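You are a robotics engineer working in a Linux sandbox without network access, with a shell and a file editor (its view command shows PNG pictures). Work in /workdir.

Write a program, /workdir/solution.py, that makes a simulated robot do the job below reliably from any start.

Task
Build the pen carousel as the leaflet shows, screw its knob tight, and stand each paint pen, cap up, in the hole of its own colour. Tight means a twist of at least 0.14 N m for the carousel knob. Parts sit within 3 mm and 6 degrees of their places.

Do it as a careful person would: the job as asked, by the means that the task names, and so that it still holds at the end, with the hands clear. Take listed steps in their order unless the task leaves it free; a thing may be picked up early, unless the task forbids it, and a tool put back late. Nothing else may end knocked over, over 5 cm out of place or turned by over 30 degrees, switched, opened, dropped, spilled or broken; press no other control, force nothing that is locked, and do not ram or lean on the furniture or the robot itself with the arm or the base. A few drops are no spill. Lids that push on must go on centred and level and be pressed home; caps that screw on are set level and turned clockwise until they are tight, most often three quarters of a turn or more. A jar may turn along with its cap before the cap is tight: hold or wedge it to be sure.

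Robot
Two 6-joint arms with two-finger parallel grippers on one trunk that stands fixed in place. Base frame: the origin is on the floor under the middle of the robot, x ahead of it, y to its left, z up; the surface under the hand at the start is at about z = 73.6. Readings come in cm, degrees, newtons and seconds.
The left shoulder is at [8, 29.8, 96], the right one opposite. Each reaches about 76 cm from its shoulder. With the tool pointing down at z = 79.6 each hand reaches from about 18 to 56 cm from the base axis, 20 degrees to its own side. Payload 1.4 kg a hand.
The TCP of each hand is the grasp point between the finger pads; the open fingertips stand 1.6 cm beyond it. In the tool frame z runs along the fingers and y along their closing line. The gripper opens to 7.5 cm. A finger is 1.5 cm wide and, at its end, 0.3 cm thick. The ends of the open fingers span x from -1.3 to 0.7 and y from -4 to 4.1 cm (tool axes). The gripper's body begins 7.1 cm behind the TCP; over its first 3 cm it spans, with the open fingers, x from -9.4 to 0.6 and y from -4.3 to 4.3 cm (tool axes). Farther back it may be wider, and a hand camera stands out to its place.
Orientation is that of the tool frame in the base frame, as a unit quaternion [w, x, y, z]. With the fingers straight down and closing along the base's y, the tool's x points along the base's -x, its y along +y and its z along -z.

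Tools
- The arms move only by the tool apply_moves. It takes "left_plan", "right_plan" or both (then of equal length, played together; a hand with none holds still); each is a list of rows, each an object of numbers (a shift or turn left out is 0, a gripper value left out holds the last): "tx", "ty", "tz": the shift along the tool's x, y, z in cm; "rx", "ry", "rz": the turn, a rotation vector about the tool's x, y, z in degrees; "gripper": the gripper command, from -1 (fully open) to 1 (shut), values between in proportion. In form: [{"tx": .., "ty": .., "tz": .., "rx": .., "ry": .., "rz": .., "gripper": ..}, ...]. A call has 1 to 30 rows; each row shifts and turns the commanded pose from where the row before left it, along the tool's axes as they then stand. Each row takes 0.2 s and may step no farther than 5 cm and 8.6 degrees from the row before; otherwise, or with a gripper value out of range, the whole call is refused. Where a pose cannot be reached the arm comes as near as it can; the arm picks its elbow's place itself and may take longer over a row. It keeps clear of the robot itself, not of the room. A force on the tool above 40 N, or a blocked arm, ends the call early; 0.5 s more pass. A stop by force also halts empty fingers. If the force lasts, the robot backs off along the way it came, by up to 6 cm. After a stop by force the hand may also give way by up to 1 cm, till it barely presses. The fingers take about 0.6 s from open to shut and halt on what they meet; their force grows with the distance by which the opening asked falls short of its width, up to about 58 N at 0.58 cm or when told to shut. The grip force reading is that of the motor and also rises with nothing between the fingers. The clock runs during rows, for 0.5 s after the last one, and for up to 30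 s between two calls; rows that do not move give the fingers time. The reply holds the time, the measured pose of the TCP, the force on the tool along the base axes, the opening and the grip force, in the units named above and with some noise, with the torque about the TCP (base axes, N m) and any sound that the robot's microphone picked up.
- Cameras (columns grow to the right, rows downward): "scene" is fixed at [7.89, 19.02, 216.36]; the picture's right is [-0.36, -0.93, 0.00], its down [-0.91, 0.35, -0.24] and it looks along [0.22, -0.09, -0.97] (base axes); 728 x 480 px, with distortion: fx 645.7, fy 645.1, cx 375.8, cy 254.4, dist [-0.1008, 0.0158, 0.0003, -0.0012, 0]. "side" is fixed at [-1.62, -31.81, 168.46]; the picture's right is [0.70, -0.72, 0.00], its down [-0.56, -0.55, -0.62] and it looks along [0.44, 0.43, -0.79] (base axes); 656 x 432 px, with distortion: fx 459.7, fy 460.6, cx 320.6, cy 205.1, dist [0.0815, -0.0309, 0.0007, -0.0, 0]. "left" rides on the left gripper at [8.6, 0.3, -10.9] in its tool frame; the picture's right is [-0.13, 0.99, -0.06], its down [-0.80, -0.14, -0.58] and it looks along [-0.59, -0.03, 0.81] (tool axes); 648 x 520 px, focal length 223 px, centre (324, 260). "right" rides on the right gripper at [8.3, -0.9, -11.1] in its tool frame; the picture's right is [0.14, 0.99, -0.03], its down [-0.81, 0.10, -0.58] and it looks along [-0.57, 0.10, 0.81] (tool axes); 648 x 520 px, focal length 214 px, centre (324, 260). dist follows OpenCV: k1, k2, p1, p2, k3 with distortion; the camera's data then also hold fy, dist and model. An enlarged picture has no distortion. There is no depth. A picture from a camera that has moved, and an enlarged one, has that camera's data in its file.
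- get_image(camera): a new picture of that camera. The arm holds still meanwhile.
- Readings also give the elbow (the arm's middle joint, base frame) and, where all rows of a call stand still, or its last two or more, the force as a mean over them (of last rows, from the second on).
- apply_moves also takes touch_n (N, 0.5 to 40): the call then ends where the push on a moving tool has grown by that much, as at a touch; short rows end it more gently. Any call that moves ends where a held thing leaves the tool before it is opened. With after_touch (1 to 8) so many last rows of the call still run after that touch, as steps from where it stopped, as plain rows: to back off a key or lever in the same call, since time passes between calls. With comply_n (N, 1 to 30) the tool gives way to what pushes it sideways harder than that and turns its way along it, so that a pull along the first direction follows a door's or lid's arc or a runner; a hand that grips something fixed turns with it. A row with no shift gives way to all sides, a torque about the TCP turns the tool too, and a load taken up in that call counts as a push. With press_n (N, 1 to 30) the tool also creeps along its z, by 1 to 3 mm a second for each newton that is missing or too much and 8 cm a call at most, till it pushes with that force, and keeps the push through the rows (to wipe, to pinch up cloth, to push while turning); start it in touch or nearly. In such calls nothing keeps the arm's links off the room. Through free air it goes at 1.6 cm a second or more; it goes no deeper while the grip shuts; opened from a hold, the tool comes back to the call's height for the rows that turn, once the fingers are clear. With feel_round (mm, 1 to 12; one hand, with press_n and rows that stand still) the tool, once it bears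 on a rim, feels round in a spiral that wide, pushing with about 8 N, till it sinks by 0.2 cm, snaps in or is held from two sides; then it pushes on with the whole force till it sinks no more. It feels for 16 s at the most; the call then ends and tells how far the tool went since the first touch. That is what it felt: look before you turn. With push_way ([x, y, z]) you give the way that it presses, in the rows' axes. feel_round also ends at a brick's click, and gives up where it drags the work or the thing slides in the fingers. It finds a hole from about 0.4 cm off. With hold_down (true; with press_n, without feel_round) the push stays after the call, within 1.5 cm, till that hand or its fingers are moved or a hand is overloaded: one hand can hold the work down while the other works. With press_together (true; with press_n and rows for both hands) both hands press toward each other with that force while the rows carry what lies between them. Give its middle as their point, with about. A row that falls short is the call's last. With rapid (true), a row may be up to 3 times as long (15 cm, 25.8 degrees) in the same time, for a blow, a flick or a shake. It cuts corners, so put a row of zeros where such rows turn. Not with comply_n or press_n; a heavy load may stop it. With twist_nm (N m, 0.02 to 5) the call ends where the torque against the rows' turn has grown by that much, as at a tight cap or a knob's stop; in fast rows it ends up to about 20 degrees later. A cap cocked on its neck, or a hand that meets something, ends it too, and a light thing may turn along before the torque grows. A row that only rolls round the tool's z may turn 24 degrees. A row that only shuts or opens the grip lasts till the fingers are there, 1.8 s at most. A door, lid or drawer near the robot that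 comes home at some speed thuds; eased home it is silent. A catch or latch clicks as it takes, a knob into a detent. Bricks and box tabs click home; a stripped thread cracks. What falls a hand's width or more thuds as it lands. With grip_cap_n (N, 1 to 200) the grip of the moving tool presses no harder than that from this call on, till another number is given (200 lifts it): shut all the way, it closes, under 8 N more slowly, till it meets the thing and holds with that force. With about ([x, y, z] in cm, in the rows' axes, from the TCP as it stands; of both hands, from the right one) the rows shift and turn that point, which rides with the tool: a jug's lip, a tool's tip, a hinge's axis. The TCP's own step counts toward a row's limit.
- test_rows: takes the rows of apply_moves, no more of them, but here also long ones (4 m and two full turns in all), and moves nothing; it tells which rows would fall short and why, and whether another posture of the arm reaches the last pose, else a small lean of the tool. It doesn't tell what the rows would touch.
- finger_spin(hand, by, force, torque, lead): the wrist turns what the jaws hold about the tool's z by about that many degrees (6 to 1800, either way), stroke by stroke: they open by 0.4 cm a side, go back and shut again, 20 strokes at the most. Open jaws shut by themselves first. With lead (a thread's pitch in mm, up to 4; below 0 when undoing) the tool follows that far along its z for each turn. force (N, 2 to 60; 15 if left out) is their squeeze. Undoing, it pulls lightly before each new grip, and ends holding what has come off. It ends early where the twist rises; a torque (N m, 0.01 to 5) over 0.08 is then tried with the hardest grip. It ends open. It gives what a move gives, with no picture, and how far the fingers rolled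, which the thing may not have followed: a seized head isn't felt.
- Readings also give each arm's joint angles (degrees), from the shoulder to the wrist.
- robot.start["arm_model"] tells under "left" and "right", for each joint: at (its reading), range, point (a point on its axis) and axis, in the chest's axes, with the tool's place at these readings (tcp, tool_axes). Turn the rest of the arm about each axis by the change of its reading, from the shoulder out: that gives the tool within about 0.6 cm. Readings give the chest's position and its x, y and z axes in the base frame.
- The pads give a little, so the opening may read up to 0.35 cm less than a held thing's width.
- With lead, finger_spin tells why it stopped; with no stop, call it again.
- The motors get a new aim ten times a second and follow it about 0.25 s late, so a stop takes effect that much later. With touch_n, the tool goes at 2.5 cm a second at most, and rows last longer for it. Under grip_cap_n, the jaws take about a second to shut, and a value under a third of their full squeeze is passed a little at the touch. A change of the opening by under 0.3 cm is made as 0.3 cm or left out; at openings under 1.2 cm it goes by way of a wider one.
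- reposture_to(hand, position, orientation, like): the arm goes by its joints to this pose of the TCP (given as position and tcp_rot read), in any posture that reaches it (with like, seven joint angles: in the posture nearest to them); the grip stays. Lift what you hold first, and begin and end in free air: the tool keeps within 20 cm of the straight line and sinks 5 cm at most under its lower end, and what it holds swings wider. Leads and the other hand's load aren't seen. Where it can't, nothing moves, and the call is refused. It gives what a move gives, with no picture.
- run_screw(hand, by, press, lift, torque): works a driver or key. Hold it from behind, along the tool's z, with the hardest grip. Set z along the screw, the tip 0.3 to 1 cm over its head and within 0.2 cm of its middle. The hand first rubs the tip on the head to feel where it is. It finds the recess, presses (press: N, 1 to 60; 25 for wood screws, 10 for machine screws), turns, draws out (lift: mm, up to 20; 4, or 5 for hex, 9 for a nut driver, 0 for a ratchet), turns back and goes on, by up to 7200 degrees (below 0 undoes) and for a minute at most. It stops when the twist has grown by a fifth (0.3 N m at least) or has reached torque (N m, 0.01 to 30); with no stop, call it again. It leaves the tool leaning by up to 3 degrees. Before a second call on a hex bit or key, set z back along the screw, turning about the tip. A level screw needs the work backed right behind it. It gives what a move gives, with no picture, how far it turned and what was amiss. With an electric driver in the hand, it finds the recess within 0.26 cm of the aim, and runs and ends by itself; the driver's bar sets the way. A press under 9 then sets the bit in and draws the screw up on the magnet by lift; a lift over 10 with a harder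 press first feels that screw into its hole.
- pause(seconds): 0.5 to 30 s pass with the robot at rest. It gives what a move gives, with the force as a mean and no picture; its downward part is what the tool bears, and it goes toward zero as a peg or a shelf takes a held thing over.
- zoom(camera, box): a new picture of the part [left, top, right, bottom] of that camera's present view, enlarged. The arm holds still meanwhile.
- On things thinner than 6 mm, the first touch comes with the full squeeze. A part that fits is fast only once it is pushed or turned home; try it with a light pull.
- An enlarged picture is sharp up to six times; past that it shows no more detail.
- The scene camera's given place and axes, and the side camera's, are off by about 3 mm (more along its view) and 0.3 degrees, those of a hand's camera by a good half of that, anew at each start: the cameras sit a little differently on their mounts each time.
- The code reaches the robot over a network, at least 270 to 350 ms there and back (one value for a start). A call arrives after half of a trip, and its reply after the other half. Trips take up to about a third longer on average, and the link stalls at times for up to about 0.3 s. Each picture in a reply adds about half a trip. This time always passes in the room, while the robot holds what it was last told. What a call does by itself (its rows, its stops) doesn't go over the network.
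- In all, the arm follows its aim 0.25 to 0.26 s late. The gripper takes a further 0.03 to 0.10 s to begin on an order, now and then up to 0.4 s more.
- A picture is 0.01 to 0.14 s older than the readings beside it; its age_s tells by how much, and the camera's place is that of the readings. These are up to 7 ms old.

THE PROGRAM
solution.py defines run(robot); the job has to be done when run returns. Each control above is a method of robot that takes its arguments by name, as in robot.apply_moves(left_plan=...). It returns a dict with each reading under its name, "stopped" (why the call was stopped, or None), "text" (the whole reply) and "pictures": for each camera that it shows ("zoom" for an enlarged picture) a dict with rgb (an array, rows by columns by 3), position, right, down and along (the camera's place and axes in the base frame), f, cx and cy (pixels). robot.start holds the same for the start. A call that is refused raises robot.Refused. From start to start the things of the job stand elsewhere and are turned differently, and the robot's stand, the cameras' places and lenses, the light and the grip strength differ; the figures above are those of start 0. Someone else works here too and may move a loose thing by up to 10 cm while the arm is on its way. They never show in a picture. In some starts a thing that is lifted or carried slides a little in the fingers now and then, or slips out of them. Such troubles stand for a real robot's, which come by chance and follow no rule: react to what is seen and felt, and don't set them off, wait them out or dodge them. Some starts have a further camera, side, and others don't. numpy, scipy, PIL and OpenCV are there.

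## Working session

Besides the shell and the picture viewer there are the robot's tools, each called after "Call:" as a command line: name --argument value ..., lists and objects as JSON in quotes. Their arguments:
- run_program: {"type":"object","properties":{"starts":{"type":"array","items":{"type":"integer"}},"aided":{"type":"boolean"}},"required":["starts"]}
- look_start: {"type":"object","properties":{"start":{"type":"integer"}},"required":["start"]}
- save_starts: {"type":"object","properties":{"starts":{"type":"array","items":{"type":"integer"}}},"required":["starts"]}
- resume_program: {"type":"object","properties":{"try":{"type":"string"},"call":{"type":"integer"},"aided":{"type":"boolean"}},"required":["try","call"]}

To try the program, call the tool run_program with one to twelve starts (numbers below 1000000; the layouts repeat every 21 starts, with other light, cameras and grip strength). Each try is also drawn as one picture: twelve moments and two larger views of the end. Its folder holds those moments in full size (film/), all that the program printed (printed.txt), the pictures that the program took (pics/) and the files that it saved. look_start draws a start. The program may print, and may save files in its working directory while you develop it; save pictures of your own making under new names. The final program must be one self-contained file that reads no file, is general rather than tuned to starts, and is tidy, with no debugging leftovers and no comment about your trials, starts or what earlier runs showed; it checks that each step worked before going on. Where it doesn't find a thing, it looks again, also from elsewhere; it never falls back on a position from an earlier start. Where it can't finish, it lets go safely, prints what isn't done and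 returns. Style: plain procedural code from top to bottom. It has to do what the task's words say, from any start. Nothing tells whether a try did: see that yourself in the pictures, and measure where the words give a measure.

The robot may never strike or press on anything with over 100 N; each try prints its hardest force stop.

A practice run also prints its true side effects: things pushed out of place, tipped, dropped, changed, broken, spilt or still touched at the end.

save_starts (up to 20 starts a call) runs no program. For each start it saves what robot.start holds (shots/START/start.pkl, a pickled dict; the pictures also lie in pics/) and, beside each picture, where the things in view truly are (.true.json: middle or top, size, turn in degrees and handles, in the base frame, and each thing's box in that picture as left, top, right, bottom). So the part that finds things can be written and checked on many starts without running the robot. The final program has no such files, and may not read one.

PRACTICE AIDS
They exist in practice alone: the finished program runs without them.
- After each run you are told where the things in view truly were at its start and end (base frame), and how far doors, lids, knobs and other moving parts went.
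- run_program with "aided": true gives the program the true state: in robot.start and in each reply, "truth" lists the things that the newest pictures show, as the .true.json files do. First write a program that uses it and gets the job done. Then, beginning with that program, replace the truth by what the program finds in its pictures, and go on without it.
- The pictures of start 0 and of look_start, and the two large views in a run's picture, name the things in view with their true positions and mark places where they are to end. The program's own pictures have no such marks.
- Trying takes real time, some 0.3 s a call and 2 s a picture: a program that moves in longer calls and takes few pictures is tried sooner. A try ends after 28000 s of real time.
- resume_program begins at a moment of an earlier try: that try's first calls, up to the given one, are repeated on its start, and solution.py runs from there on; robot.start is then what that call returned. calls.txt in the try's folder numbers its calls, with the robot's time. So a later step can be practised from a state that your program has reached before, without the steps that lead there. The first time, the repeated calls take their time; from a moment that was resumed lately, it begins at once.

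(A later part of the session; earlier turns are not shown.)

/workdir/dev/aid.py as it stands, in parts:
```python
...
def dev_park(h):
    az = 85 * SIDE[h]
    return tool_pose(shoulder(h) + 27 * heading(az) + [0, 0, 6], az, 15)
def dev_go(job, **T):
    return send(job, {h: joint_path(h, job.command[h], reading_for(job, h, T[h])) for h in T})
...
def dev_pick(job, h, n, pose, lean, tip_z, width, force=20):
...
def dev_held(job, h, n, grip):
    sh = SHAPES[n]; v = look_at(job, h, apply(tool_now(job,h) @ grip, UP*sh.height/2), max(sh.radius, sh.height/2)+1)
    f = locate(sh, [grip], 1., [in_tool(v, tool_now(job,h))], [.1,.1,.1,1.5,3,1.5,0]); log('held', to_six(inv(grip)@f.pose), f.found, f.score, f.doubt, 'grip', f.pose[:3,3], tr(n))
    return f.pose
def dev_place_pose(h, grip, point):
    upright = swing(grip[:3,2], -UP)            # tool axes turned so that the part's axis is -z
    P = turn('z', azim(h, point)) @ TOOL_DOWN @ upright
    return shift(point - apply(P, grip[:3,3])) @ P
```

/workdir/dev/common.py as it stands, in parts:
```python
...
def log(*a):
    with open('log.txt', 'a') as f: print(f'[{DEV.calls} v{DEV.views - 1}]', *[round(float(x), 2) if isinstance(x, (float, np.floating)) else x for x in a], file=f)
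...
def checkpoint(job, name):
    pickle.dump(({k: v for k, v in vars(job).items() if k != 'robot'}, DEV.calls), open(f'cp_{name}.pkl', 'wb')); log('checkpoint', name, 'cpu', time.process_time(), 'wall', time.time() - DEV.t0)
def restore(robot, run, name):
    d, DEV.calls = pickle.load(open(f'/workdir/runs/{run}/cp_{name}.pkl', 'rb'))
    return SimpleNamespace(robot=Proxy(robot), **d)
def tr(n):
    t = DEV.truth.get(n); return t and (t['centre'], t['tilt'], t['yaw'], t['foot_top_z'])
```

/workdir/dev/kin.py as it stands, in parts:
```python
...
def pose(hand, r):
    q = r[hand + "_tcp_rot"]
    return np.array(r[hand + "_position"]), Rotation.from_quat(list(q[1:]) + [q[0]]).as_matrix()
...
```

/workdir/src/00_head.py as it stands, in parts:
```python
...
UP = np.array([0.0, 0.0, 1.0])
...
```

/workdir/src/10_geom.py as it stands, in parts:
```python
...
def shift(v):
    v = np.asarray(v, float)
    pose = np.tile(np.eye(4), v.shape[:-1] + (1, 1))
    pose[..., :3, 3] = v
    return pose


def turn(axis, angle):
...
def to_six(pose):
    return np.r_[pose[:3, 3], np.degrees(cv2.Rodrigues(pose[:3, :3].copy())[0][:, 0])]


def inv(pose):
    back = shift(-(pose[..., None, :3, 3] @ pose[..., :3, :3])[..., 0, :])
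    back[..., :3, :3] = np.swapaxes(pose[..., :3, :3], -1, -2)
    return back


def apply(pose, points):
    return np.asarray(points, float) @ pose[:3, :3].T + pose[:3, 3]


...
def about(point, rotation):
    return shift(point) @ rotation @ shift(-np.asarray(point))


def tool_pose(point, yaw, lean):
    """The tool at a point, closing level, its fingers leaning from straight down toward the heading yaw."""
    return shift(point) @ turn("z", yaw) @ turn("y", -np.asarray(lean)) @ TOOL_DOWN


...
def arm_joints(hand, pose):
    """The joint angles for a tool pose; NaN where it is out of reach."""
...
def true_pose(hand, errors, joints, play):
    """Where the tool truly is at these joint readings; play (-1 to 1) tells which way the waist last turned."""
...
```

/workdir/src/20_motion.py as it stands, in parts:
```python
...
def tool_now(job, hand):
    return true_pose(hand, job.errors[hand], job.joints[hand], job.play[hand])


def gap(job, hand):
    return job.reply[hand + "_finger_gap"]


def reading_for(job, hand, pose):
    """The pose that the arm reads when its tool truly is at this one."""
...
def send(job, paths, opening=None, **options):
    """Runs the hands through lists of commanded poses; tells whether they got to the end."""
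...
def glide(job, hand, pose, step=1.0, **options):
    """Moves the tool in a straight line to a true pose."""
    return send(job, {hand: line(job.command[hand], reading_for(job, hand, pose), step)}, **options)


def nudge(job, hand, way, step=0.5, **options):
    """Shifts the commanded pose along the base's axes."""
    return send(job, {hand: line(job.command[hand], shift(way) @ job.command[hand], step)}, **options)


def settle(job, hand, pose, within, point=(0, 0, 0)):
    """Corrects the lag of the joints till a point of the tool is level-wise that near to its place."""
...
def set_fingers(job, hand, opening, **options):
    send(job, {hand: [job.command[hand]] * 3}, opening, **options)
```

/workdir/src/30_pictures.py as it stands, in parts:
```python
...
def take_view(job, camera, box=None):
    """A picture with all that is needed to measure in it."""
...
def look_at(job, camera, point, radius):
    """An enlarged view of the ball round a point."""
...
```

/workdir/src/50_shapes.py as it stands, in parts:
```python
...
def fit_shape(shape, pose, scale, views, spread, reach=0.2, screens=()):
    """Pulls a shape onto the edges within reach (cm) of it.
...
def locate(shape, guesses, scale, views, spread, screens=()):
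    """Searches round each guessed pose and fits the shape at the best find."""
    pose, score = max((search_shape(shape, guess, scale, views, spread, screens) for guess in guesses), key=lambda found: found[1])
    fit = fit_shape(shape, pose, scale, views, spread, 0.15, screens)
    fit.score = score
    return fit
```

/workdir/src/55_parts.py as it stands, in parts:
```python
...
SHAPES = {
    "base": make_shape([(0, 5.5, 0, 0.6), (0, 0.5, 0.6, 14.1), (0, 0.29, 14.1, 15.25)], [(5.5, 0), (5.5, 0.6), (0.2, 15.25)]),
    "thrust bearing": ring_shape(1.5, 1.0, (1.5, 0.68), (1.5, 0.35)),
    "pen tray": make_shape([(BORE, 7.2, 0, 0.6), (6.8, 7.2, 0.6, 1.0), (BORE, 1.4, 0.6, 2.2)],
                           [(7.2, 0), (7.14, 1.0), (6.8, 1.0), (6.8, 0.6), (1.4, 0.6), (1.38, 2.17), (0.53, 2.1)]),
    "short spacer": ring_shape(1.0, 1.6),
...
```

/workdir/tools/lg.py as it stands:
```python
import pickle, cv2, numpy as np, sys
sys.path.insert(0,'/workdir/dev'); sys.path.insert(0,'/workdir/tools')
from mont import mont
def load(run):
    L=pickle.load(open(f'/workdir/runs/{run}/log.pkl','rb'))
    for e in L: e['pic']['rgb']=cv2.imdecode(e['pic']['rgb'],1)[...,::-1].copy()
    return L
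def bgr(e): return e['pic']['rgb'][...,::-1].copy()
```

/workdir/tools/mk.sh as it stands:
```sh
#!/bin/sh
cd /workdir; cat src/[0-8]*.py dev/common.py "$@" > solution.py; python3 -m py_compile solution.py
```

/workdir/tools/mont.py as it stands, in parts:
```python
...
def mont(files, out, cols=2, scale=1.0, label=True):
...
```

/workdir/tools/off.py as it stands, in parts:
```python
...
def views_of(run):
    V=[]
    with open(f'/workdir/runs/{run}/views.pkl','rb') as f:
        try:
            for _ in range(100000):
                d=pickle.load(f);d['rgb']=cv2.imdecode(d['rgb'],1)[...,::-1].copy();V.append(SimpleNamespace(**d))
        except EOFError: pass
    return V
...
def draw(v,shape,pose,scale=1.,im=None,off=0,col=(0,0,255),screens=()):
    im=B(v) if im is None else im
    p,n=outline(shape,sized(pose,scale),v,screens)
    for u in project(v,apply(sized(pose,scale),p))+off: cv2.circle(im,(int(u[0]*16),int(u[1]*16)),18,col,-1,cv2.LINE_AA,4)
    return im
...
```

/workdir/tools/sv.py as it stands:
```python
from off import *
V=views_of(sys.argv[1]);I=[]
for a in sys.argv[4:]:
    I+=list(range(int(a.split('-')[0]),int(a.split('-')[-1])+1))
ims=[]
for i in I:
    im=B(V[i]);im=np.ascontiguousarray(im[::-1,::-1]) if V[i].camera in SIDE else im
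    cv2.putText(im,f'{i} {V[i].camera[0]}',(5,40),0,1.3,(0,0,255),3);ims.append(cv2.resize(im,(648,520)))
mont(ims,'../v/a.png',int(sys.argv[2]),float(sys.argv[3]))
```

Call:
resume_program --try "011_start0" --call 241 --aided true

```text
start 0: the program crashed; ended at 460 s after 78 calls; force stops 1, the hardest at 48 N; side effects: none; picture: runs/012_start0/film.png
truly, at the start (base frame, cm): thrust bearing middle [35.2, 16.2, 75.3], turned 35.0 degrees; pen tray middle [51.9, 28.0, 75.8], turned 15.0 degrees; short spacer middle [34.3, 11.7, 75.5], turned 39.0 degrees; colour wheel middle [47.7, -6.0, 76.1], turned -146.0 degrees; long spacer middle [34.3, 20.9, 76.0], turned 82.0 degrees; nib dish middle [29.8, 27.8, 75.5], turned 86.0 degrees; brass collar middle [33.3, 5.5, 75.3], turned 163.0 degrees; red paint pen middle [57.8, 44.0, 81.9], turned 124.0 degrees; orange paint pen middle [61.7, 41.0, 81.9], turned -54.0 degrees; yellow paint pen middle [53.9, 47.1, 81.9], turned -20.0 degrees; green paint pen middle [40.0, -22.2, 81.9], turned 115.0 degrees; teal paint pen middle [50.9, -23.9, 81.9], turned -70.0 degrees; blue paint pen middle [41.5, -26.9, 81.9], turned 111.0 degrees; purple paint pen middle [50.8, 43.2, 81.9], turned 168.0 degrees; pink paint pen middle [44.7, -20.7, 81.9], turned -1.0 degrees; brown paint pen middle [54.7, 40.1, 81.9], turned -113.0 degrees
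truly, at the end (base frame, cm): thrust bearing middle [46.6, 10.4, 76.8], turned 36.0 degrees; pen tray middle [46.6, 10.4, 78.4], turned -8.0 degrees; short spacer middle [46.6, 10.4, 80.3], turned 51.0 degrees; colour wheel middle [46.6, 10.4, 82.5], turned -121.0 degrees; long spacer middle [46.6, 10.4, 85.2], turned 89.0 degrees; nib dish middle [46.6, 10.4, 87.2], turned 77.0 degrees; brass collar middle [37.9, 11.0, 75.3], turned 172.0 degrees; red paint pen middle [57.8, 44.0, 81.9], turned 124.0 degrees; orange paint pen middle [61.7, 41.0, 81.9], turned -54.0 degrees; yellow paint pen middle [53.9, 47.1, 81.9], turned -20.0 degrees; green paint pen middle [40.0, -22.2, 81.9], turned 115.0 degrees; teal paint pen middle [50.9, -23.9, 81.9], turned -70.0 degrees; blue paint pen middle [41.5, -26.9, 81.9], turned 111.0 degrees; purple paint pen middle [50.8, 43.2, 81.9], turned 168.0 degrees; pink paint pen middle [44.7, -20.7, 81.9], turned -1.0 degrees; brown paint pen middle [54.7, 40.1, 81.9], turned -113.0 degrees
Traceback (most recent call last):
  File "solution.py", line 854, in run
    grip = dev_pick(job, h, n, shift(np.r_[xy or tr(n)[0][:2], 74.6]), lean, tip, w)
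  File "solution.py", line 827, in dev_pick
    dev_go(job, **{h: shift([0,0,97-G(pose)[2,3]]) @ G(pose)})
    ~~~~~~^^^^^^^^^^^^^^^^^^^^^^^^^^^^^^^^^^^^^^^^^^^^^^^^^^^^
  File "solution.py", line 796, in dev_go
    return send(job, {h: joint_path(h, job.command[h], reading_for(job, h, T[h])) for h in T})
                         ~~~~~~~~~~^^^^^^^^^^^^^^^^^^^^^^^^^^^^^^^^^^^^^^^^^^^^^^
  File "solution.py", line 226, in joint_path
    count = int(8 * max(norm(steps[:, :3]).max() / 3, norm(steps[:, 3:]).max() / 6)) + 1
            ~~~^^^^^^^^^^^^^^^^^^^^^^^^^^^^^^^^^^^^^^^^^^^^^^^^^^^^^^^^^^^^^^^^^^^^^
ValueError: cannot convert float NaN to integer
```

```bash
cd /workdir; cut -c1-420 runs/012_start0/log.txt; awk '$1>=272' runs/012_start0/moves.txt | cut -c1-220 | head -24; cd tools; timeout 100 python3 sv.py 012_start0 6 0.45 1-18
```

```text
[242 v-1] [29, 28, 76] 35 [  -4.97    6.86   79.   -120.86   -0.     -0.  ] {'stopped': None, 'text': "left hand would fall short: row 1 (row 1: the arm would meet the robot's body; short by 5.7 cm and 4.0 degrees; no clear posture reaches the last pose from here; it does with the tool turned by [-15.0, 23.0, -12.0] degrees about the base axes)", 'left hand would fall short': "row 1 (row 1: the arm would meet the rob
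[243 v-1] [29, 28, 76] 25 [  -4.97    7.75   69.25 -101.99   -0.     -0.  ] {'stopped': None, 'text': "left hand would fall short: row 1 (row 1: the arm would meet the robot's body; short by 4.2 cm and 4.0 degrees; no clear posture reaches the last pose from here; it does with the tool turned by [-9.0, 11.0, -4.0] degrees about the base axes)", 'left hand would fall short': "row 1 (row 1: the arm would meet the robot
[244 v-1] [29, 28, 76] 15 [ -4.97  12.65  59.19 -86.84   0.     0.  ] {'stopped': None, 'text': "left hand would fall short: row 1 (row 1: the arm would meet the robot's body; short by 1.5 cm and 2.0 degrees; no clear posture reaches the last pose from here; it does with the tool turned by [-14.0, 1.0, -4.0] degrees about the base axes)", 'left hand would fall short': "row 1 (row 1: the arm would meet the robot's bod
[245 v-1] [25, 10, 75] 40 [ -46.47   18.94   73.52 -132.46   -0.      0.  ] {'stopped': None, 'text': "left hand would fall short: row 1 (row 1: the arm would meet the robot's body; short by 4.4 cm and 3.0 degrees; no clear posture reaches the last pose from here; it does with the tool turned by [-8.0, 8.0, -10.0] degrees about the base axes)", 'left hand would fall short': "row 1 (row 1: the arm would meet the robot
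[246 v-1] [25, 10, 75] 25 [ -46.47   17.72   59.21 -101.93    0.     -0.  ] {'stopped': None, 'text': "left hand would fall short: row 1 (row 1: the arm would meet the robot's body; short by 3.1 cm and 2.0 degrees; no clear posture reaches the last pose from here; it does with the tool turned by [-9.0, 10.0, -6.0] degrees about the base axes)", 'left hand would fall short': "row 1 (row 1: the arm would meet the robot
[247 v-1] [20, 30, 100] 10 [  0.   -28.32  30.21 -11.89  -0.     0.  ] {'stopped': None, 'text': 'every row is in reach', 'every row is in reach': ''}
[248 v-1] [20, 0, 100] 20 [-64.98   4.04   5.74 -29.78   0.     0.  ] {'stopped': None, 'text': 'every row is in reach', 'every row is in reach': ''}
[249 v-1] [24, 30, 96] 40 [  0.   -52.    54.37 -42.37  -0.     0.  ] {'stopped': None, 'text': "left hand would fall short: row 1 (row 1: the arm would meet the robot's body; short by 4.5 cm and 5.0 degrees; no clear posture reaches the last pose from here; it does with the tool turned by [-8.0, 11.0, -7.0] degrees about the base axes)", 'left hand would fall short': "row 1 (row 1: the arm would meet the robot's bod
[255 v2] nib dish at [29.71 28.05 74.44  0.24  0.51 -0.  ] [0.84 0.87] 0.7 ([29.8, 27.8, 75.5], 0, 86.0, [74.8, 76.3])
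[264 v2] gap 5.28
[267 v3] held [ 0.16 -0.02 -0.02  0.03  0.08 -0.59] [0.84] 0.67 [0.04 0.04 0.03 0.46 0.21 1.44 0.  ] grip [-0.11  0.01  2.16] ([46.6, 10.6, 93.0], 0, 66.0, [92.2, 93.8])
[275 v5] lowered True [-0.01 -0.01 -0.03] [-0.3, 0.2, 0.3]
[279 v7] placed ([46.5, 10.4, 87.2], 0, 66.0, [86.5, 88.0])
[285 v10] brass collar at [33.46  5.47 73.93 -0.14  0.31  0.  ] [0.67 0.05] 0.46 ([37.9, 11.0, 75.3], 0, 172.0, [74.8, 75.7])
[290 v10] gap 0.0
[297 v13] brass collar at [38.03 11.12 74.11 -2.14 -1.87  0.03] [0.56 0.55] 0.7 ([37.9, 11.0, 75.3], 0, 172.0, [74.8, 75.7])
[304 v13] gap 0.08
[307 v14] held [ 0.03  0.32  0.02  4.95  6.79 -2.32] [0.1] 0.02 [0.05 0.05 0.09 1.32 0.97 1.44 0.  ] grip [2.19 0.3  6.89] ([37.9, 11.0, 75.3], 0, 172.0, [74.8, 75.7])
[314 v16] lowered True [0.05 0.03 0.21] [1.9, -1.6, 0.9]
[318 v18] placed ([37.9, 11.0, 75.3], 0, 172.0, [74.8, 75.7])
272 l 1  [46.27, 10.92, 92.15] F [0.0, 0.1, -0.5] M [0.0, 0.02, 0.03] gap 5.28 16.1  
275 l 13 {'touch_n': 6} [46.17, 11.0, 88.23] F [-0.3, 0.2, 0.3] M [0.03, 0.01, -0.01] gap 5.28 16.2  
277 l 3  [46.17, 10.96, 88.19] F [0.61, 0.2, -0.19] M [-0.02, -0.03, -0.03] gap 6.4 0.1  
278 l 2  [46.24, 11.01, 91.69] F [0.2, 0.3, -1.7] M [0.0, -0.03, -0.01] gap 6.4 0.0  
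281 l 6  [33.18, 6.69, 96.83] F [1.4, -0.8, 0.3] M [0.0, 0.05, 0.02] gap 6.4 0.0  
282 l 4  [32.93, 6.31, 85.59] F [0.2, 0.0, 0.1] M [0.04, 0.06, 0.04] gap 6.4 0.0  
284 l 3  [32.87, 6.56, 80.02] F [-0.4, -1.2, -0.1] M [0.03, 0.04, 0.03] gap 4.91 0.1  
286 l 4  [33.27, 6.63, 76.14] F [0.5, 0.7, 0.2] M [0.02, 0.04, 0.03] gap 3.41 0.0  
287 l 1  [33.19, 6.54, 76.11] F [-1.9, 0.7, 3.8] M [-0.06, 0.01, -0.08] gap 3.41 0.0  
288 l 1  [33.17, 6.51, 76.11] F [-2.0, 3.3, 7.2] M [-0.1, 0.13, -0.04] gap 3.41 0.1  
289 l 1  [33.16, 6.5, 76.09] F [-2.3, 4.6, 11.7] M [-0.1, 0.15, -0.08] gap 3.41 0.0  
290 l 3 {'grip_cap_n': 20} [33.48, 5.84, 76.07] F [-2.57, 2.51, 8.44] M [-0.03, 0.01, -0.04] gap 0.0 45.0  
291 l 10  [33.1, 6.26, 94.6] F [-1.2, 0.7, 0.1] M [-0.03, -0.03, -0.02] gap 0.0 44.1  
293 l 3  [37.62, 11.56, 97.07] F [-1.0, 0.8, -0.4] M [0.02, -0.02, 0.02] gap 0.0 44.9  
294 l 4  [37.73, 11.7, 85.69] F [1.1, 0.3, 0.9] M [0.0, 0.03, -0.03] gap 0.0 44.8  
296 l 3  [37.5, 11.79, 81.9] F [-9.4, 3.3, 13.6] M [0.12, -0.39, 0.16] gap 3.38 0.1  
298 l 6  [37.07, 11.95, 81.84] F [0.3, 0.1, 0.2] M [0.02, 0.0, -0.01] gap 3.41 0.0 stopped in row 5 (left hand): the force on the tool passed its limit at 48 N (the readings are from after the stop); the commanded pose i
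299 l 1  [37.25, 11.79, 81.34] F [-3.2, 1.1, 4.3] M [0.03, -0.1, 0.01] gap 3.38 0.0  {'stops so far': '1, the hardest at 48 N'}
300 l 1  [37.27, 11.81, 81.31] F [-4.4, 2.3, 7.0] M [0.05, -0.16, 0.09] gap 3.38 0.1  {'stops so far': '1, the hardest at 48 N'}
301 l 1  [37.29, 11.84, 81.25] F [-5.9, 1.7, 10.8] M [0.1, -0.3, 0.11] gap 3.38 0.1  {'stops so far': '1, the hardest at 48 N'}
302 l 1  [37.3, 11.84, 81.22] F [-7.5, 2.0, 12.6] M [0.08, -0.35, 0.11] gap 3.38 0.0  {'stops so far': '1, the hardest at 48 N'}
303 l 1  [37.31, 11.83, 81.21] F [-7.4, 2.7, 14.5] M [0.11, -0.48, 0.16] gap 3.38 0.0  {'stops so far': '1, the hardest at 48 N'}
304 l 3 {'grip_cap_n': 20} [37.09, 12.07, 79.26] F [-4.21, 1.54, 7.33] M [-0.05, -0.05, 0.0] gap 0.08 0.1  {'stops so far': '1, the hardest at 48 N'}
305 l 9  [36.94, 11.92, 96.03] F [0.0, -0.1, -0.5] M [0.01, 0.0, 0.04] gap 0.1 0.0  {'stops so far': '1, the hardest at 48 N'}
```

View /workdir/v/a.png

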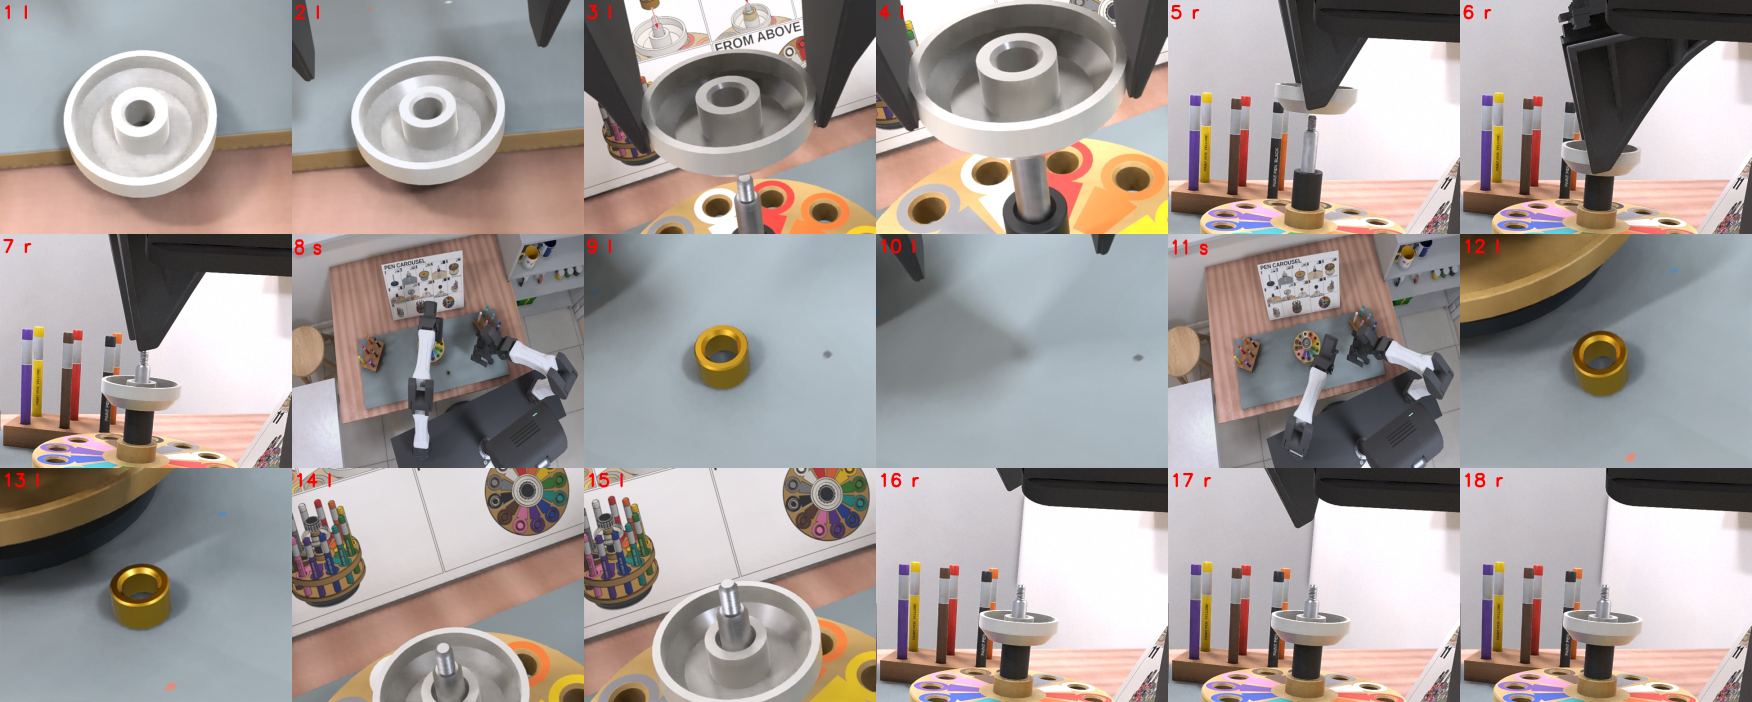

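```bash
cd /workdir; grep -o "stopped in row 5.*" runs/012_start0/moves.txt | cut -c1-400; cat > dev/e7.py <<'E'
def test(job,h,P):
    r = job.robot.test_rows(**{h+'_plan':[dict(zip(("tx", "ty", "tz", "rx", "ry", "rz"), to_six(inv(job.command[h]) @ P).tolist()))]})
    return r
def run(robot):
    job = restore(robot, '011_start0', 'spacerl'); h='left'; z=11.7
    for n, tip, w, lean, xy in (('nib dish',.5,5.4,15,[29.8,27.8]),('brass collar',.35,1.8,46,None),('knob',.7,3,30,[29.3,-18.4])):
        if n=='knob': P0=tool_now(job,'right'); nudge(job,'right',12*UP,3); dev_go(job,right=dev_park('right'))
        for attempt in range(2):
            take_view(job,'scene')
            grip = dev_pick(job, h, n, shift(np.r_[xy or tr(n)[0][:2], 74.6]), lean if attempt or xy else 25, tip, w)
            if gap(job,h)>1: break
        top = apply(job.base, UP*15.25)
        dev_go(job, left=dev_place_pose(h, grip, top + 3*UP)); grip = dev_held(job, h, n, grip)
        if n=='knob': dev_go(job,right=shift(12*UP)@P0); glide(job,'right',P0,3)
        P = dev_place_pose(h, grip, top + 0.4*UP); glide(job, h, P); settle(job, h, P, 0.06, grip[:3,3])
        look_at(job, h, top, 3); look_at(job, 'right', top, 4)
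        if n == 'knob': break
        ok = nudge(job, h, apply(job.base, UP*(z+.1)) - apply(tool_now(job,h), grip[:3,3]), 0.3, touch_n=6); log('lowered', ok, apply(tool_now(job,h), grip[:3,3]) - apply(job.base, UP*z), job.reply['left_force'])
        look_at(job, 'right', top, 4)
        set_fingers(job, h, min(7.5, w+1.0)); nudge(job, h, [0,0,7], 2)
        v = look_at(job, 'right', top, 4); log('placed', tr(n)); z += SHAPES[n].height
    job.grip = grip; checkpoint(job, 'knob')
    for k in range(8):
        nudge(job, h, -0.15*UP); send(job,{h:[job.command[h]]*3}); log('down', apply(tool_now(job,h), grip[:3,3]) - top, job.reply['left_mean force'])
        if job.reply['left_mean force'][2] > 5: break
    look_at(job, h, top, 3); look_at(job, 'right', top, 3); checkpoint(job, 'on')
    def arc(by, **kw):
        c = job.command[h]; T = true_pose(h, job.errors[h], arm_joints(h, c), job.play[h])
        return send(job, {h: [reading_for(job, h, about(apply(T, grip[:3,3]), turn('z', a)) @ T) for a in np.linspace(0, by, int(abs(by)/6)+1)[1:]]}, **kw)
    for stroke in range(8):
        for k in range(2 if stroke == 0 else 4):
            ok = arc(-30); r=job.reply; log('turn', stroke, k, ok, apply(tool_now(job,h), grip[:3,3]) - top, r['left_force'], r['left_wrist_torque'])
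        look_at(job, 'right', top, 3)
        set_fingers(job, h, 4.2); arc(120); set_fingers(job, h, 0)
    checkpoint(job, 'turned')
E
tools/mk.sh dev/aid.py dev/e7.py; cd tools; timeout 50 python3 - <<'E'
from off import *
for y in range(-90,91,15): print(y,arm_joints('left',tool_pose([46.4,10.6,92],-25+y,30)))
E
```

```text
stopped in row 5 (left hand): the force on the tool passed its limit at 48 N (the readings are from after the stop); the commanded pose is now the measured one {'stops so far': '1, the hardest at 48 N', 'stopped in row 5 (left hand)': 'the force on the tool passed its limit at 48 N (the readings are from after the stop); the commanded pose is now the measured one'}
-90 [-19.9   43.46 -31.59  -8.94 -29.87 -95.88]
-75 [-19.97  36.98 -20.67 -22.02 -29.5  -78.53]
-60 [-20.44  31.61 -11.7  -33.84 -26.84 -61.22]
-45 [-21.32  27.43  -4.74 -43.56 -22.06 -44.57]
-30 [-22.56  24.48   0.19 -50.64 -15.56 -28.83]
-15 [-24.07  22.75   3.08 -54.87  -7.89 -13.88]
0 [-25.72  22.21   3.98 -56.19   0.36   0.63]
15 [-27.37  22.85   2.91 -54.62   8.58  15.16]
30 [-28.86  24.69  -0.16 -50.14  16.18  30.16]
45 [-30.07  27.74  -5.26 -42.82  22.55  45.98]
60 [-30.92  32.03 -12.4  -32.88  27.16  62.7 ]
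75 [-31.35  37.5  -21.54 -20.92  29.62  80.04]
90 [-31.38  44.07 -32.63  -7.77  29.8   97.36]
```

Call:
resume_program --try "011_start0" --call 241 --aided true

```text
start 0: the program ran to its end; ended at 656 s after 171 calls; force stops 0; side effects: ca knob is still touched; picture: runs/013_start0/film.png
truly, at the start (base frame, cm): thrust bearing middle [35.2, 16.2, 75.3], turned 35.0 degrees; pen tray middle [51.9, 28.0, 75.8], turned 15.0 degrees; short spacer middle [34.3, 11.7, 75.5], turned 39.0 degrees; colour wheel middle [47.7, -6.0, 76.1], turned -146.0 degrees; long spacer middle [34.3, 20.9, 76.0], turned 82.0 degrees; nib dish middle [29.8, 27.8, 75.5], turned 86.0 degrees; brass collar middle [33.3, 5.5, 75.3], turned 163.0 degrees; red paint pen middle [57.8, 44.0, 81.9], turned 124.0 degrees; orange paint pen middle [61.7, 41.0, 81.9], turned -54.0 degrees; yellow paint pen middle [53.9, 47.1, 81.9], turned -20.0 degrees; green paint pen middle [40.0, -22.2, 81.9], turned 115.0 degrees; teal paint pen middle [50.9, -23.9, 81.9], turned -70.0 degrees; blue paint pen middle [41.5, -26.9, 81.9], turned 111.0 degrees; purple paint pen middle [50.8, 43.2, 81.9], turned 168.0 degrees; pink paint pen middle [44.7, -20.7, 81.9], turned -1.0 degrees; brown paint pen middle [54.7, 40.1, 81.9], turned -113.0 degrees
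truly, at the end (base frame, cm): pen tray middle [46.5, 10.4, 78.4], turned -9.0 degrees; colour wheel middle [46.4, 10.4, 82.5], turned -131.0 degrees; long spacer middle [46.4, 10.4, 85.2], turned 79.0 degrees; nib dish middle [46.4, 10.4, 87.2], turned 65.0 degrees; brass collar middle [46.4, 10.4, 88.5], turned 169.0 degrees; red paint pen middle [57.8, 44.0, 81.9], turned 124.0 degrees; orange paint pen middle [61.7, 41.0, 81.9], turned -54.0 degrees; yellow paint pen middle [53.9, 47.1, 81.9], turned -20.0 degrees; green paint pen middle [40.0, -22.2, 81.9], turned 115.0 degrees; teal paint pen middle [50.9, -23.9, 81.9], turned -70.0 degrees; blue paint pen middle [41.5, -26.9, 81.9], turned 111.0 degrees; purple paint pen middle [50.8, 43.2, 81.9], turned 168.0 degrees; pink paint pen middle [44.7, -20.7, 81.9], turned -1.0 degrees; brown paint pen middle [54.7, 40.1, 81.9], turned -113.0 degrees; black paint pen middle [58.6, 37.1, 81.9], turned -14.0 degrees; grey paint pen middle [46.2, -25.4, 81.9], turned 38.0 degrees
```

```bash
cd /workdir; cut -c1-200 runs/013_start0/log.txt | tail -n +8; grep -v "gap [0-9.]* [0-9.]* *$" runs/013_start0/moves.txt | cut -c1-250 | head; cd tools; timeout 100 python3 sv.py 013_start0 6 0.45 14-34
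```

```text
[288 v13] brass collar at [38.19 11.02 74.1   0.84  1.26 -0.  ] [0.62 0.61] 0.61 ([37.9, 11.0, 75.3], 0, 165.0, [74.8, 75.7])
[292 v13] gap 1.66
[295 v14] held [-0.05  0.05 -0.09 -0.15  0.13  0.99] [0.65] 0.54 [0.06 0.04 0.07 1.2  0.53 1.11 0.  ] grip [0.41 0.   2.29] ([45.6, 11.0, 93.6], 1, 169.0, [93.1, 94.1])
[301 v16] lowered True [ 0.45 -0.13  0.51] [0.2, -0.8, -0.3]
[305 v18] placed ([46.5, 10.4, 88.5], 0, 170.0, [88.0, 89.0])
[313 v21] knob at [ 29.53 -18.49  74.49  -0.03   0.6   -0.  ] [0.49 0.47] 0.57 None
[318 v21] gap 2.91
[321 v22] held [ 0.09 -0.06  0.37  0.2  -0.33  2.88] [0.48] 0.38 [0.06 0.04 0.06 0.87 0.4  1.3  0.  ] grip [0.08 0.01 2.19] None
[332 v24] checkpoint knob cpu 1.94 wall 142.63
[334 v24] down [-0.09  0.03  0.19] [0.38, -0.26, -0.11]
[336 v24] down [-0.04  0.1   0.16] [-0.46, 0.07, -0.11]
[338 v24] down [-0.01  0.08  0.14] [-0.16, -0.3, 0.3]
[340 v24] down [-0.05  0.06 -0.04] [0.04, -0.27, -0.56]
[342 v24] down [-0.05  0.06 -0.04] [-0.28, -0.24, 1.18]
[344 v24] down [-0.05  0.05 -0.04] [-0.69, 0.05, 1.11]
[346 v24] down [-0.02  0.09 -0.05] [-0.43, 0.16, 2.3]
[348 v24] down [-0.01  0.09 -0.05] [-1.18, 0.04, 2.97]
[350 v26] checkpoint on cpu 2.12 wall 240.21
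[351 v26] turn 0 0 True [-0.   -0.03 -0.05] [-1.7, 0.8, 2.3] [-0.01, 0.02, 0.08]
[352 v26] turn 0 1 True [-0.02 -0.08 -0.08] [-1.0, 1.3, 2.3] [-0.03, 0.21, 0.03]
[357 v27] turn 1 0 True [ 0.22  0.04 -0.6 ] [2.2, -1.2, -0.6] [0.02, 0.04, 0.05]
[358 v27] turn 1 1 True [ 0.14 -0.23 -0.69] [-0.8, -0.2, -0.2] [-0.19, 0.08, 0.05]
[359 v27] turn 1 2 True [ 0.12 -0.29 -0.69] [-0.7, -0.4, 0.9] [-0.19, 0.27, 0.04]
[360 v27] turn 1 3 True [ 0.07 -0.17 -0.7 ] [-1.8, 0.0, 0.0] [-0.1, 0.09, 0.03]
[365 v28] turn 2 0 True [ 0.18 -0.15 -0.6 ] [0.2, 0.4, 0.6] [-0.16, 0.06, 0.04]
[366 v28] turn 2 1 True [ 0.25 -0.15 -0.55] [1.1, -0.5, 1.7] [-0.06, 0.16, 0.03]
[367 v28] turn 2 2 True [ 0.16 -0.33 -0.59] [0.9, -0.3, 0.1] [-0.12, 0.33, 0.02]
[368 v28] turn 2 3 True [ 0.06 -0.29 -0.61] [-0.5, -0.3, -0.3] [-0.08, 0.23, 0.06]
[373 v29] turn 3 0 True [ 0.22 -0.05 -0.66] [0.2, 0.2, 1.5] [-0.07, -0.02, 0.04]
[374 v29] turn 3 1 True [ 0.24 -0.14 -0.68] [1.4, 0.5, 2.5] [-0.12, 0.05, 0.06]
[375 v29] turn 3 2 True [ 0.14 -0.34 -0.71] [0.5, -0.1, -0.2] [-0.1, 0.25, 0.03]
[376 v29] turn 3 3 True [ 0.04 -0.23 -0.68] [0.3, -0.6, -1.1] [0.0, 0.33, 0.05]
[381 v30] turn 4 0 True [ 0.27 -0.07 -0.57] [1.7, 0.2, 1.0] [-0.24, -0.07, 0.05]
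[382 v30] turn 4 1 True [ 0.28 -0.31 -0.55] [0.5, 0.8, -0.1] [-0.27, 0.08, 0.07]
[383 v30] turn 4 2 True [ 0.27 -0.28 -0.64] [-0.8, -0.4, 0.1] [-0.12, 0.05, 0.05]
[384 v30] turn 4 3 True [ 0.09 -0.35 -0.65] [-0.1, -0.5, 0.6] [-0.09, 0.16, 0.05]
[389 v31] turn 5 0 True [ 0.31 -0.03 -0.64] [1.6, -0.6, 1.8] [-0.13, 0.11, 0.03]
[390 v31] turn 5 1 True [ 0.3  -0.31 -0.68] [-0.5, 1.1, 0.8] [-0.18, 0.08, 0.0]
[391 v31] turn 5 2 True [ 0.25 -0.36 -0.63] [0.5, 0.0, 1.0] [-0.07, 0.28, 0.0]
[392 v31] turn 5 3 True [ 0.07 -0.34 -0.69] [-2.1, 0.1, -1.6] [-0.06, -0.03, 0.04]
[397 v32] turn 6 0 True [ 0.38 -0.05 -0.73] [0.0, 0.4, 0.8] [-0.08, 0.06, 0.07]
[398 v32] turn 6 1 True [ 0.39 -0.28 -0.71] [0.8, -0.8, 0.1] [-0.09, 0.18, 0.06]
[399 v32] turn 6 2 True [ 0.29 -0.4  -0.75] [-1.2, 0.0, -0.1] [-0.11, 0.02, 0.07]
[400 v32] turn 6 3 True [ 0.09 -0.41 -0.73] [-0.8, 0.4, 0.0] [-0.12, 0.08, 0.03]
[405 v33] turn 7 0 True [ 0.28 -0.12 -0.66] [0.5, -0.5, 1.4] [-0.24, 0.06, -0.03]
[406 v33] turn 7 1 True [ 0.27 -0.3  -0.69] [0.1, -0.1, 1.1] [-0.06, 0.12, 0.0]
[407 v33] turn 7 2 True [ 0.21 -0.35 -0.68] [0.3, -0.1, -0.4] [-0.21, 0.24, 0.02]
[408 v33] turn 7 3 True [ 0.06 -0.37 -0.7 ] [-0.4, 0.0, 0.0] [0.01, 0.35, 0.05]
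[412 v34] checkpoint turned cpu 3.01 wall 657.92
```

View /workdir/v/a.png

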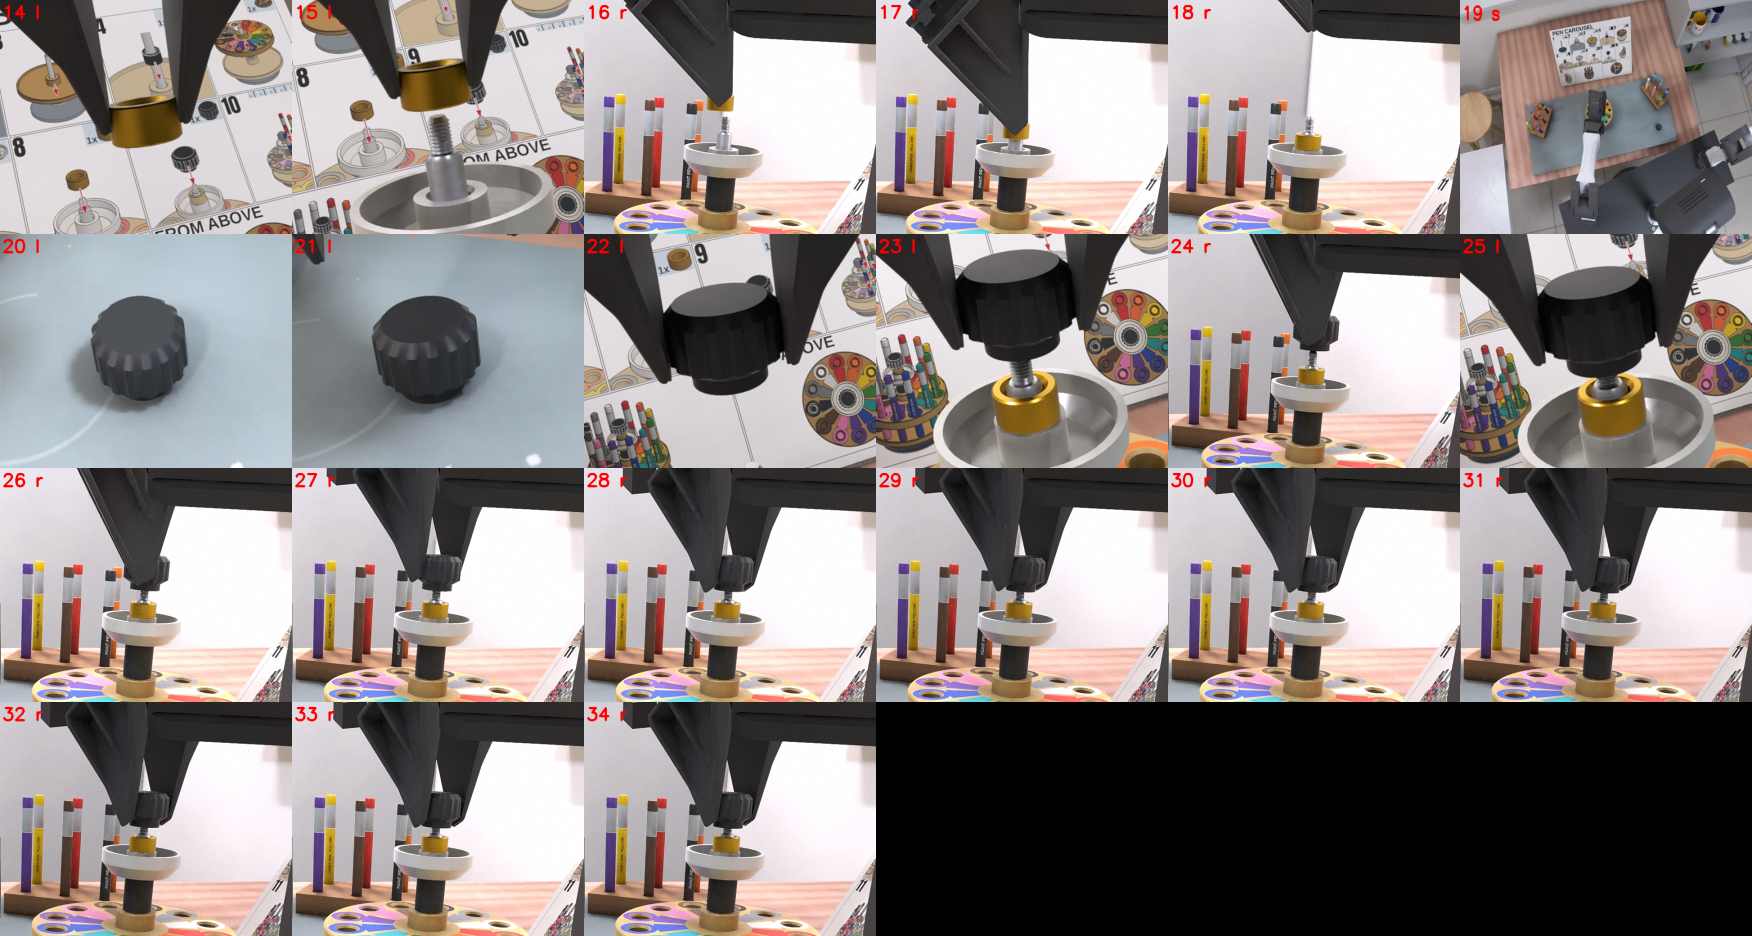

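```bash
cd /workdir/tools; cat >> off.py <<'E'
def in_tool(view, tool):
    w = SimpleNamespace(**vars(view)); w.pose = inv(tool) @ view.pose; w.hands = [(inv(tool) @ t, g) for t, g in view.hands]; return w
E
cat > dims2.py <<'E'
from off import *
A=views_of('011_start0');C=views_of('013_start0')
job=SimpleNamespace(**pickle.load(open('/workdir/runs/011_start0/cp_cal.pkl','rb'))[0])
ims=[]
for n,V,i in (('thrust bearing',A,35),('pen tray',A,43),('short spacer',A,51),('colour wheel',A,59),('long spacer',A,67),('nib dish',C,4),('brass collar',C,15),('knob',C,23)):
    sh=SHAPES[n];own,obs=V[i],V[i+1];top=apply(job.base,UP*15.25)
    own0=in_tool(V[i-1],V[i-1].hands[0][0]@inv(own.hands[0][0]))
    G=[shift(top+.3*UP)@turn('z',a) for a in ((0,10,20) if n=='colour wheel' else (0,))]
    f=locate(sh,G,1.,[own0,own,obs],[.2,.2,.2,1.5,1.5,3,0]);g=fit_shape(sh,f.pose,1.,[own0,own,obs],[.2,.2,.2,1.5,1.5,3,.05],.1)
    m=fit_shape(sh,f.pose,1.,[own0],[.5,.5,.5,1.5,1.5,3,0],.1)
    print(n,'two',to_six(g.pose)-np.r_[top,0,0,0],'scale %.3f'%g.scale,g.found,'mono-two',m.pose[:3,3]-g.pose[:3,3],'two-truth',apply(g.pose,UP*sh.height/2)-own.truth.get(n,{'centre':0})['centre'])
    ims.append(np.ascontiguousarray(np.uint8(255*(draw(own0,sh,g.pose,g.scale,off=g.offsets[0])/255.)**.7)[::-1,::-1]))
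mont(ims,'../v/a.png',4,.78)
E
timeout 200 python3 dims2.py
```

```text
thrust bearing two [-0.11  0.08  0.44  0.31  1.05 -4.85] scale 0.995 [0.81 0.82 0.53] mono-two [ 0.07 -0.04 -0.03] two-truth [ 0.11  0.32 -0.43]
pen tray two [-0.03  0.07  0.31  0.56  1.23 -0.02] scale 1.001 [0.54 0.55 0.55] mono-two [-0.   -0.01  0.02] two-truth [ 0.01  0.3  -0.45]
short spacer two [-0.2   0.09  0.5   0.16  0.2   5.69] scale 0.979 [0.91 0.88 0.64] mono-two [ 0.27 -0.13 -0.1 ] two-truth [ 0.01  0.23 -0.37]
colour wheel two [ 0.12 -0.02  0.31  1.28  1.56 19.13] scale 1.010 [0.65 0.66 0.45] mono-two [-0.11  0.07  0.09] two-truth [ 0.27  0.1  -0.36]
long spacer two [-0.27  0.15  0.44  0.06  0.36  1.76] scale 0.979 [0.89 0.89 0.73] mono-two [ 0.29 -0.14 -0.13] two-truth [ 0.05  0.29 -0.42]
nib dish two [-0.14 -0.01  0.42 -0.11  0.32  0.58] scale 0.995 [0.83 0.84 0.53] mono-two [ 0.05 -0.02 -0.03] two-truth [-0.12  0.23 -0.34]
brass collar two [-0.51  0.24  0.51  0.22 -0.02  0.15] scale 0.968 [0.64 0.65 0.67] mono-two [ 0.43 -0.2  -0.08] two-truth [-0.1   0.28 -0.35]
knob two [ 0.08 -0.1   0.39  0.02 -0.69 -4.33] scale 0.981 [0.5  0.5  0.27] mono-two [ 0.25 -0.12 -0.13] two-truth [46.58 10.54 91.02]
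```

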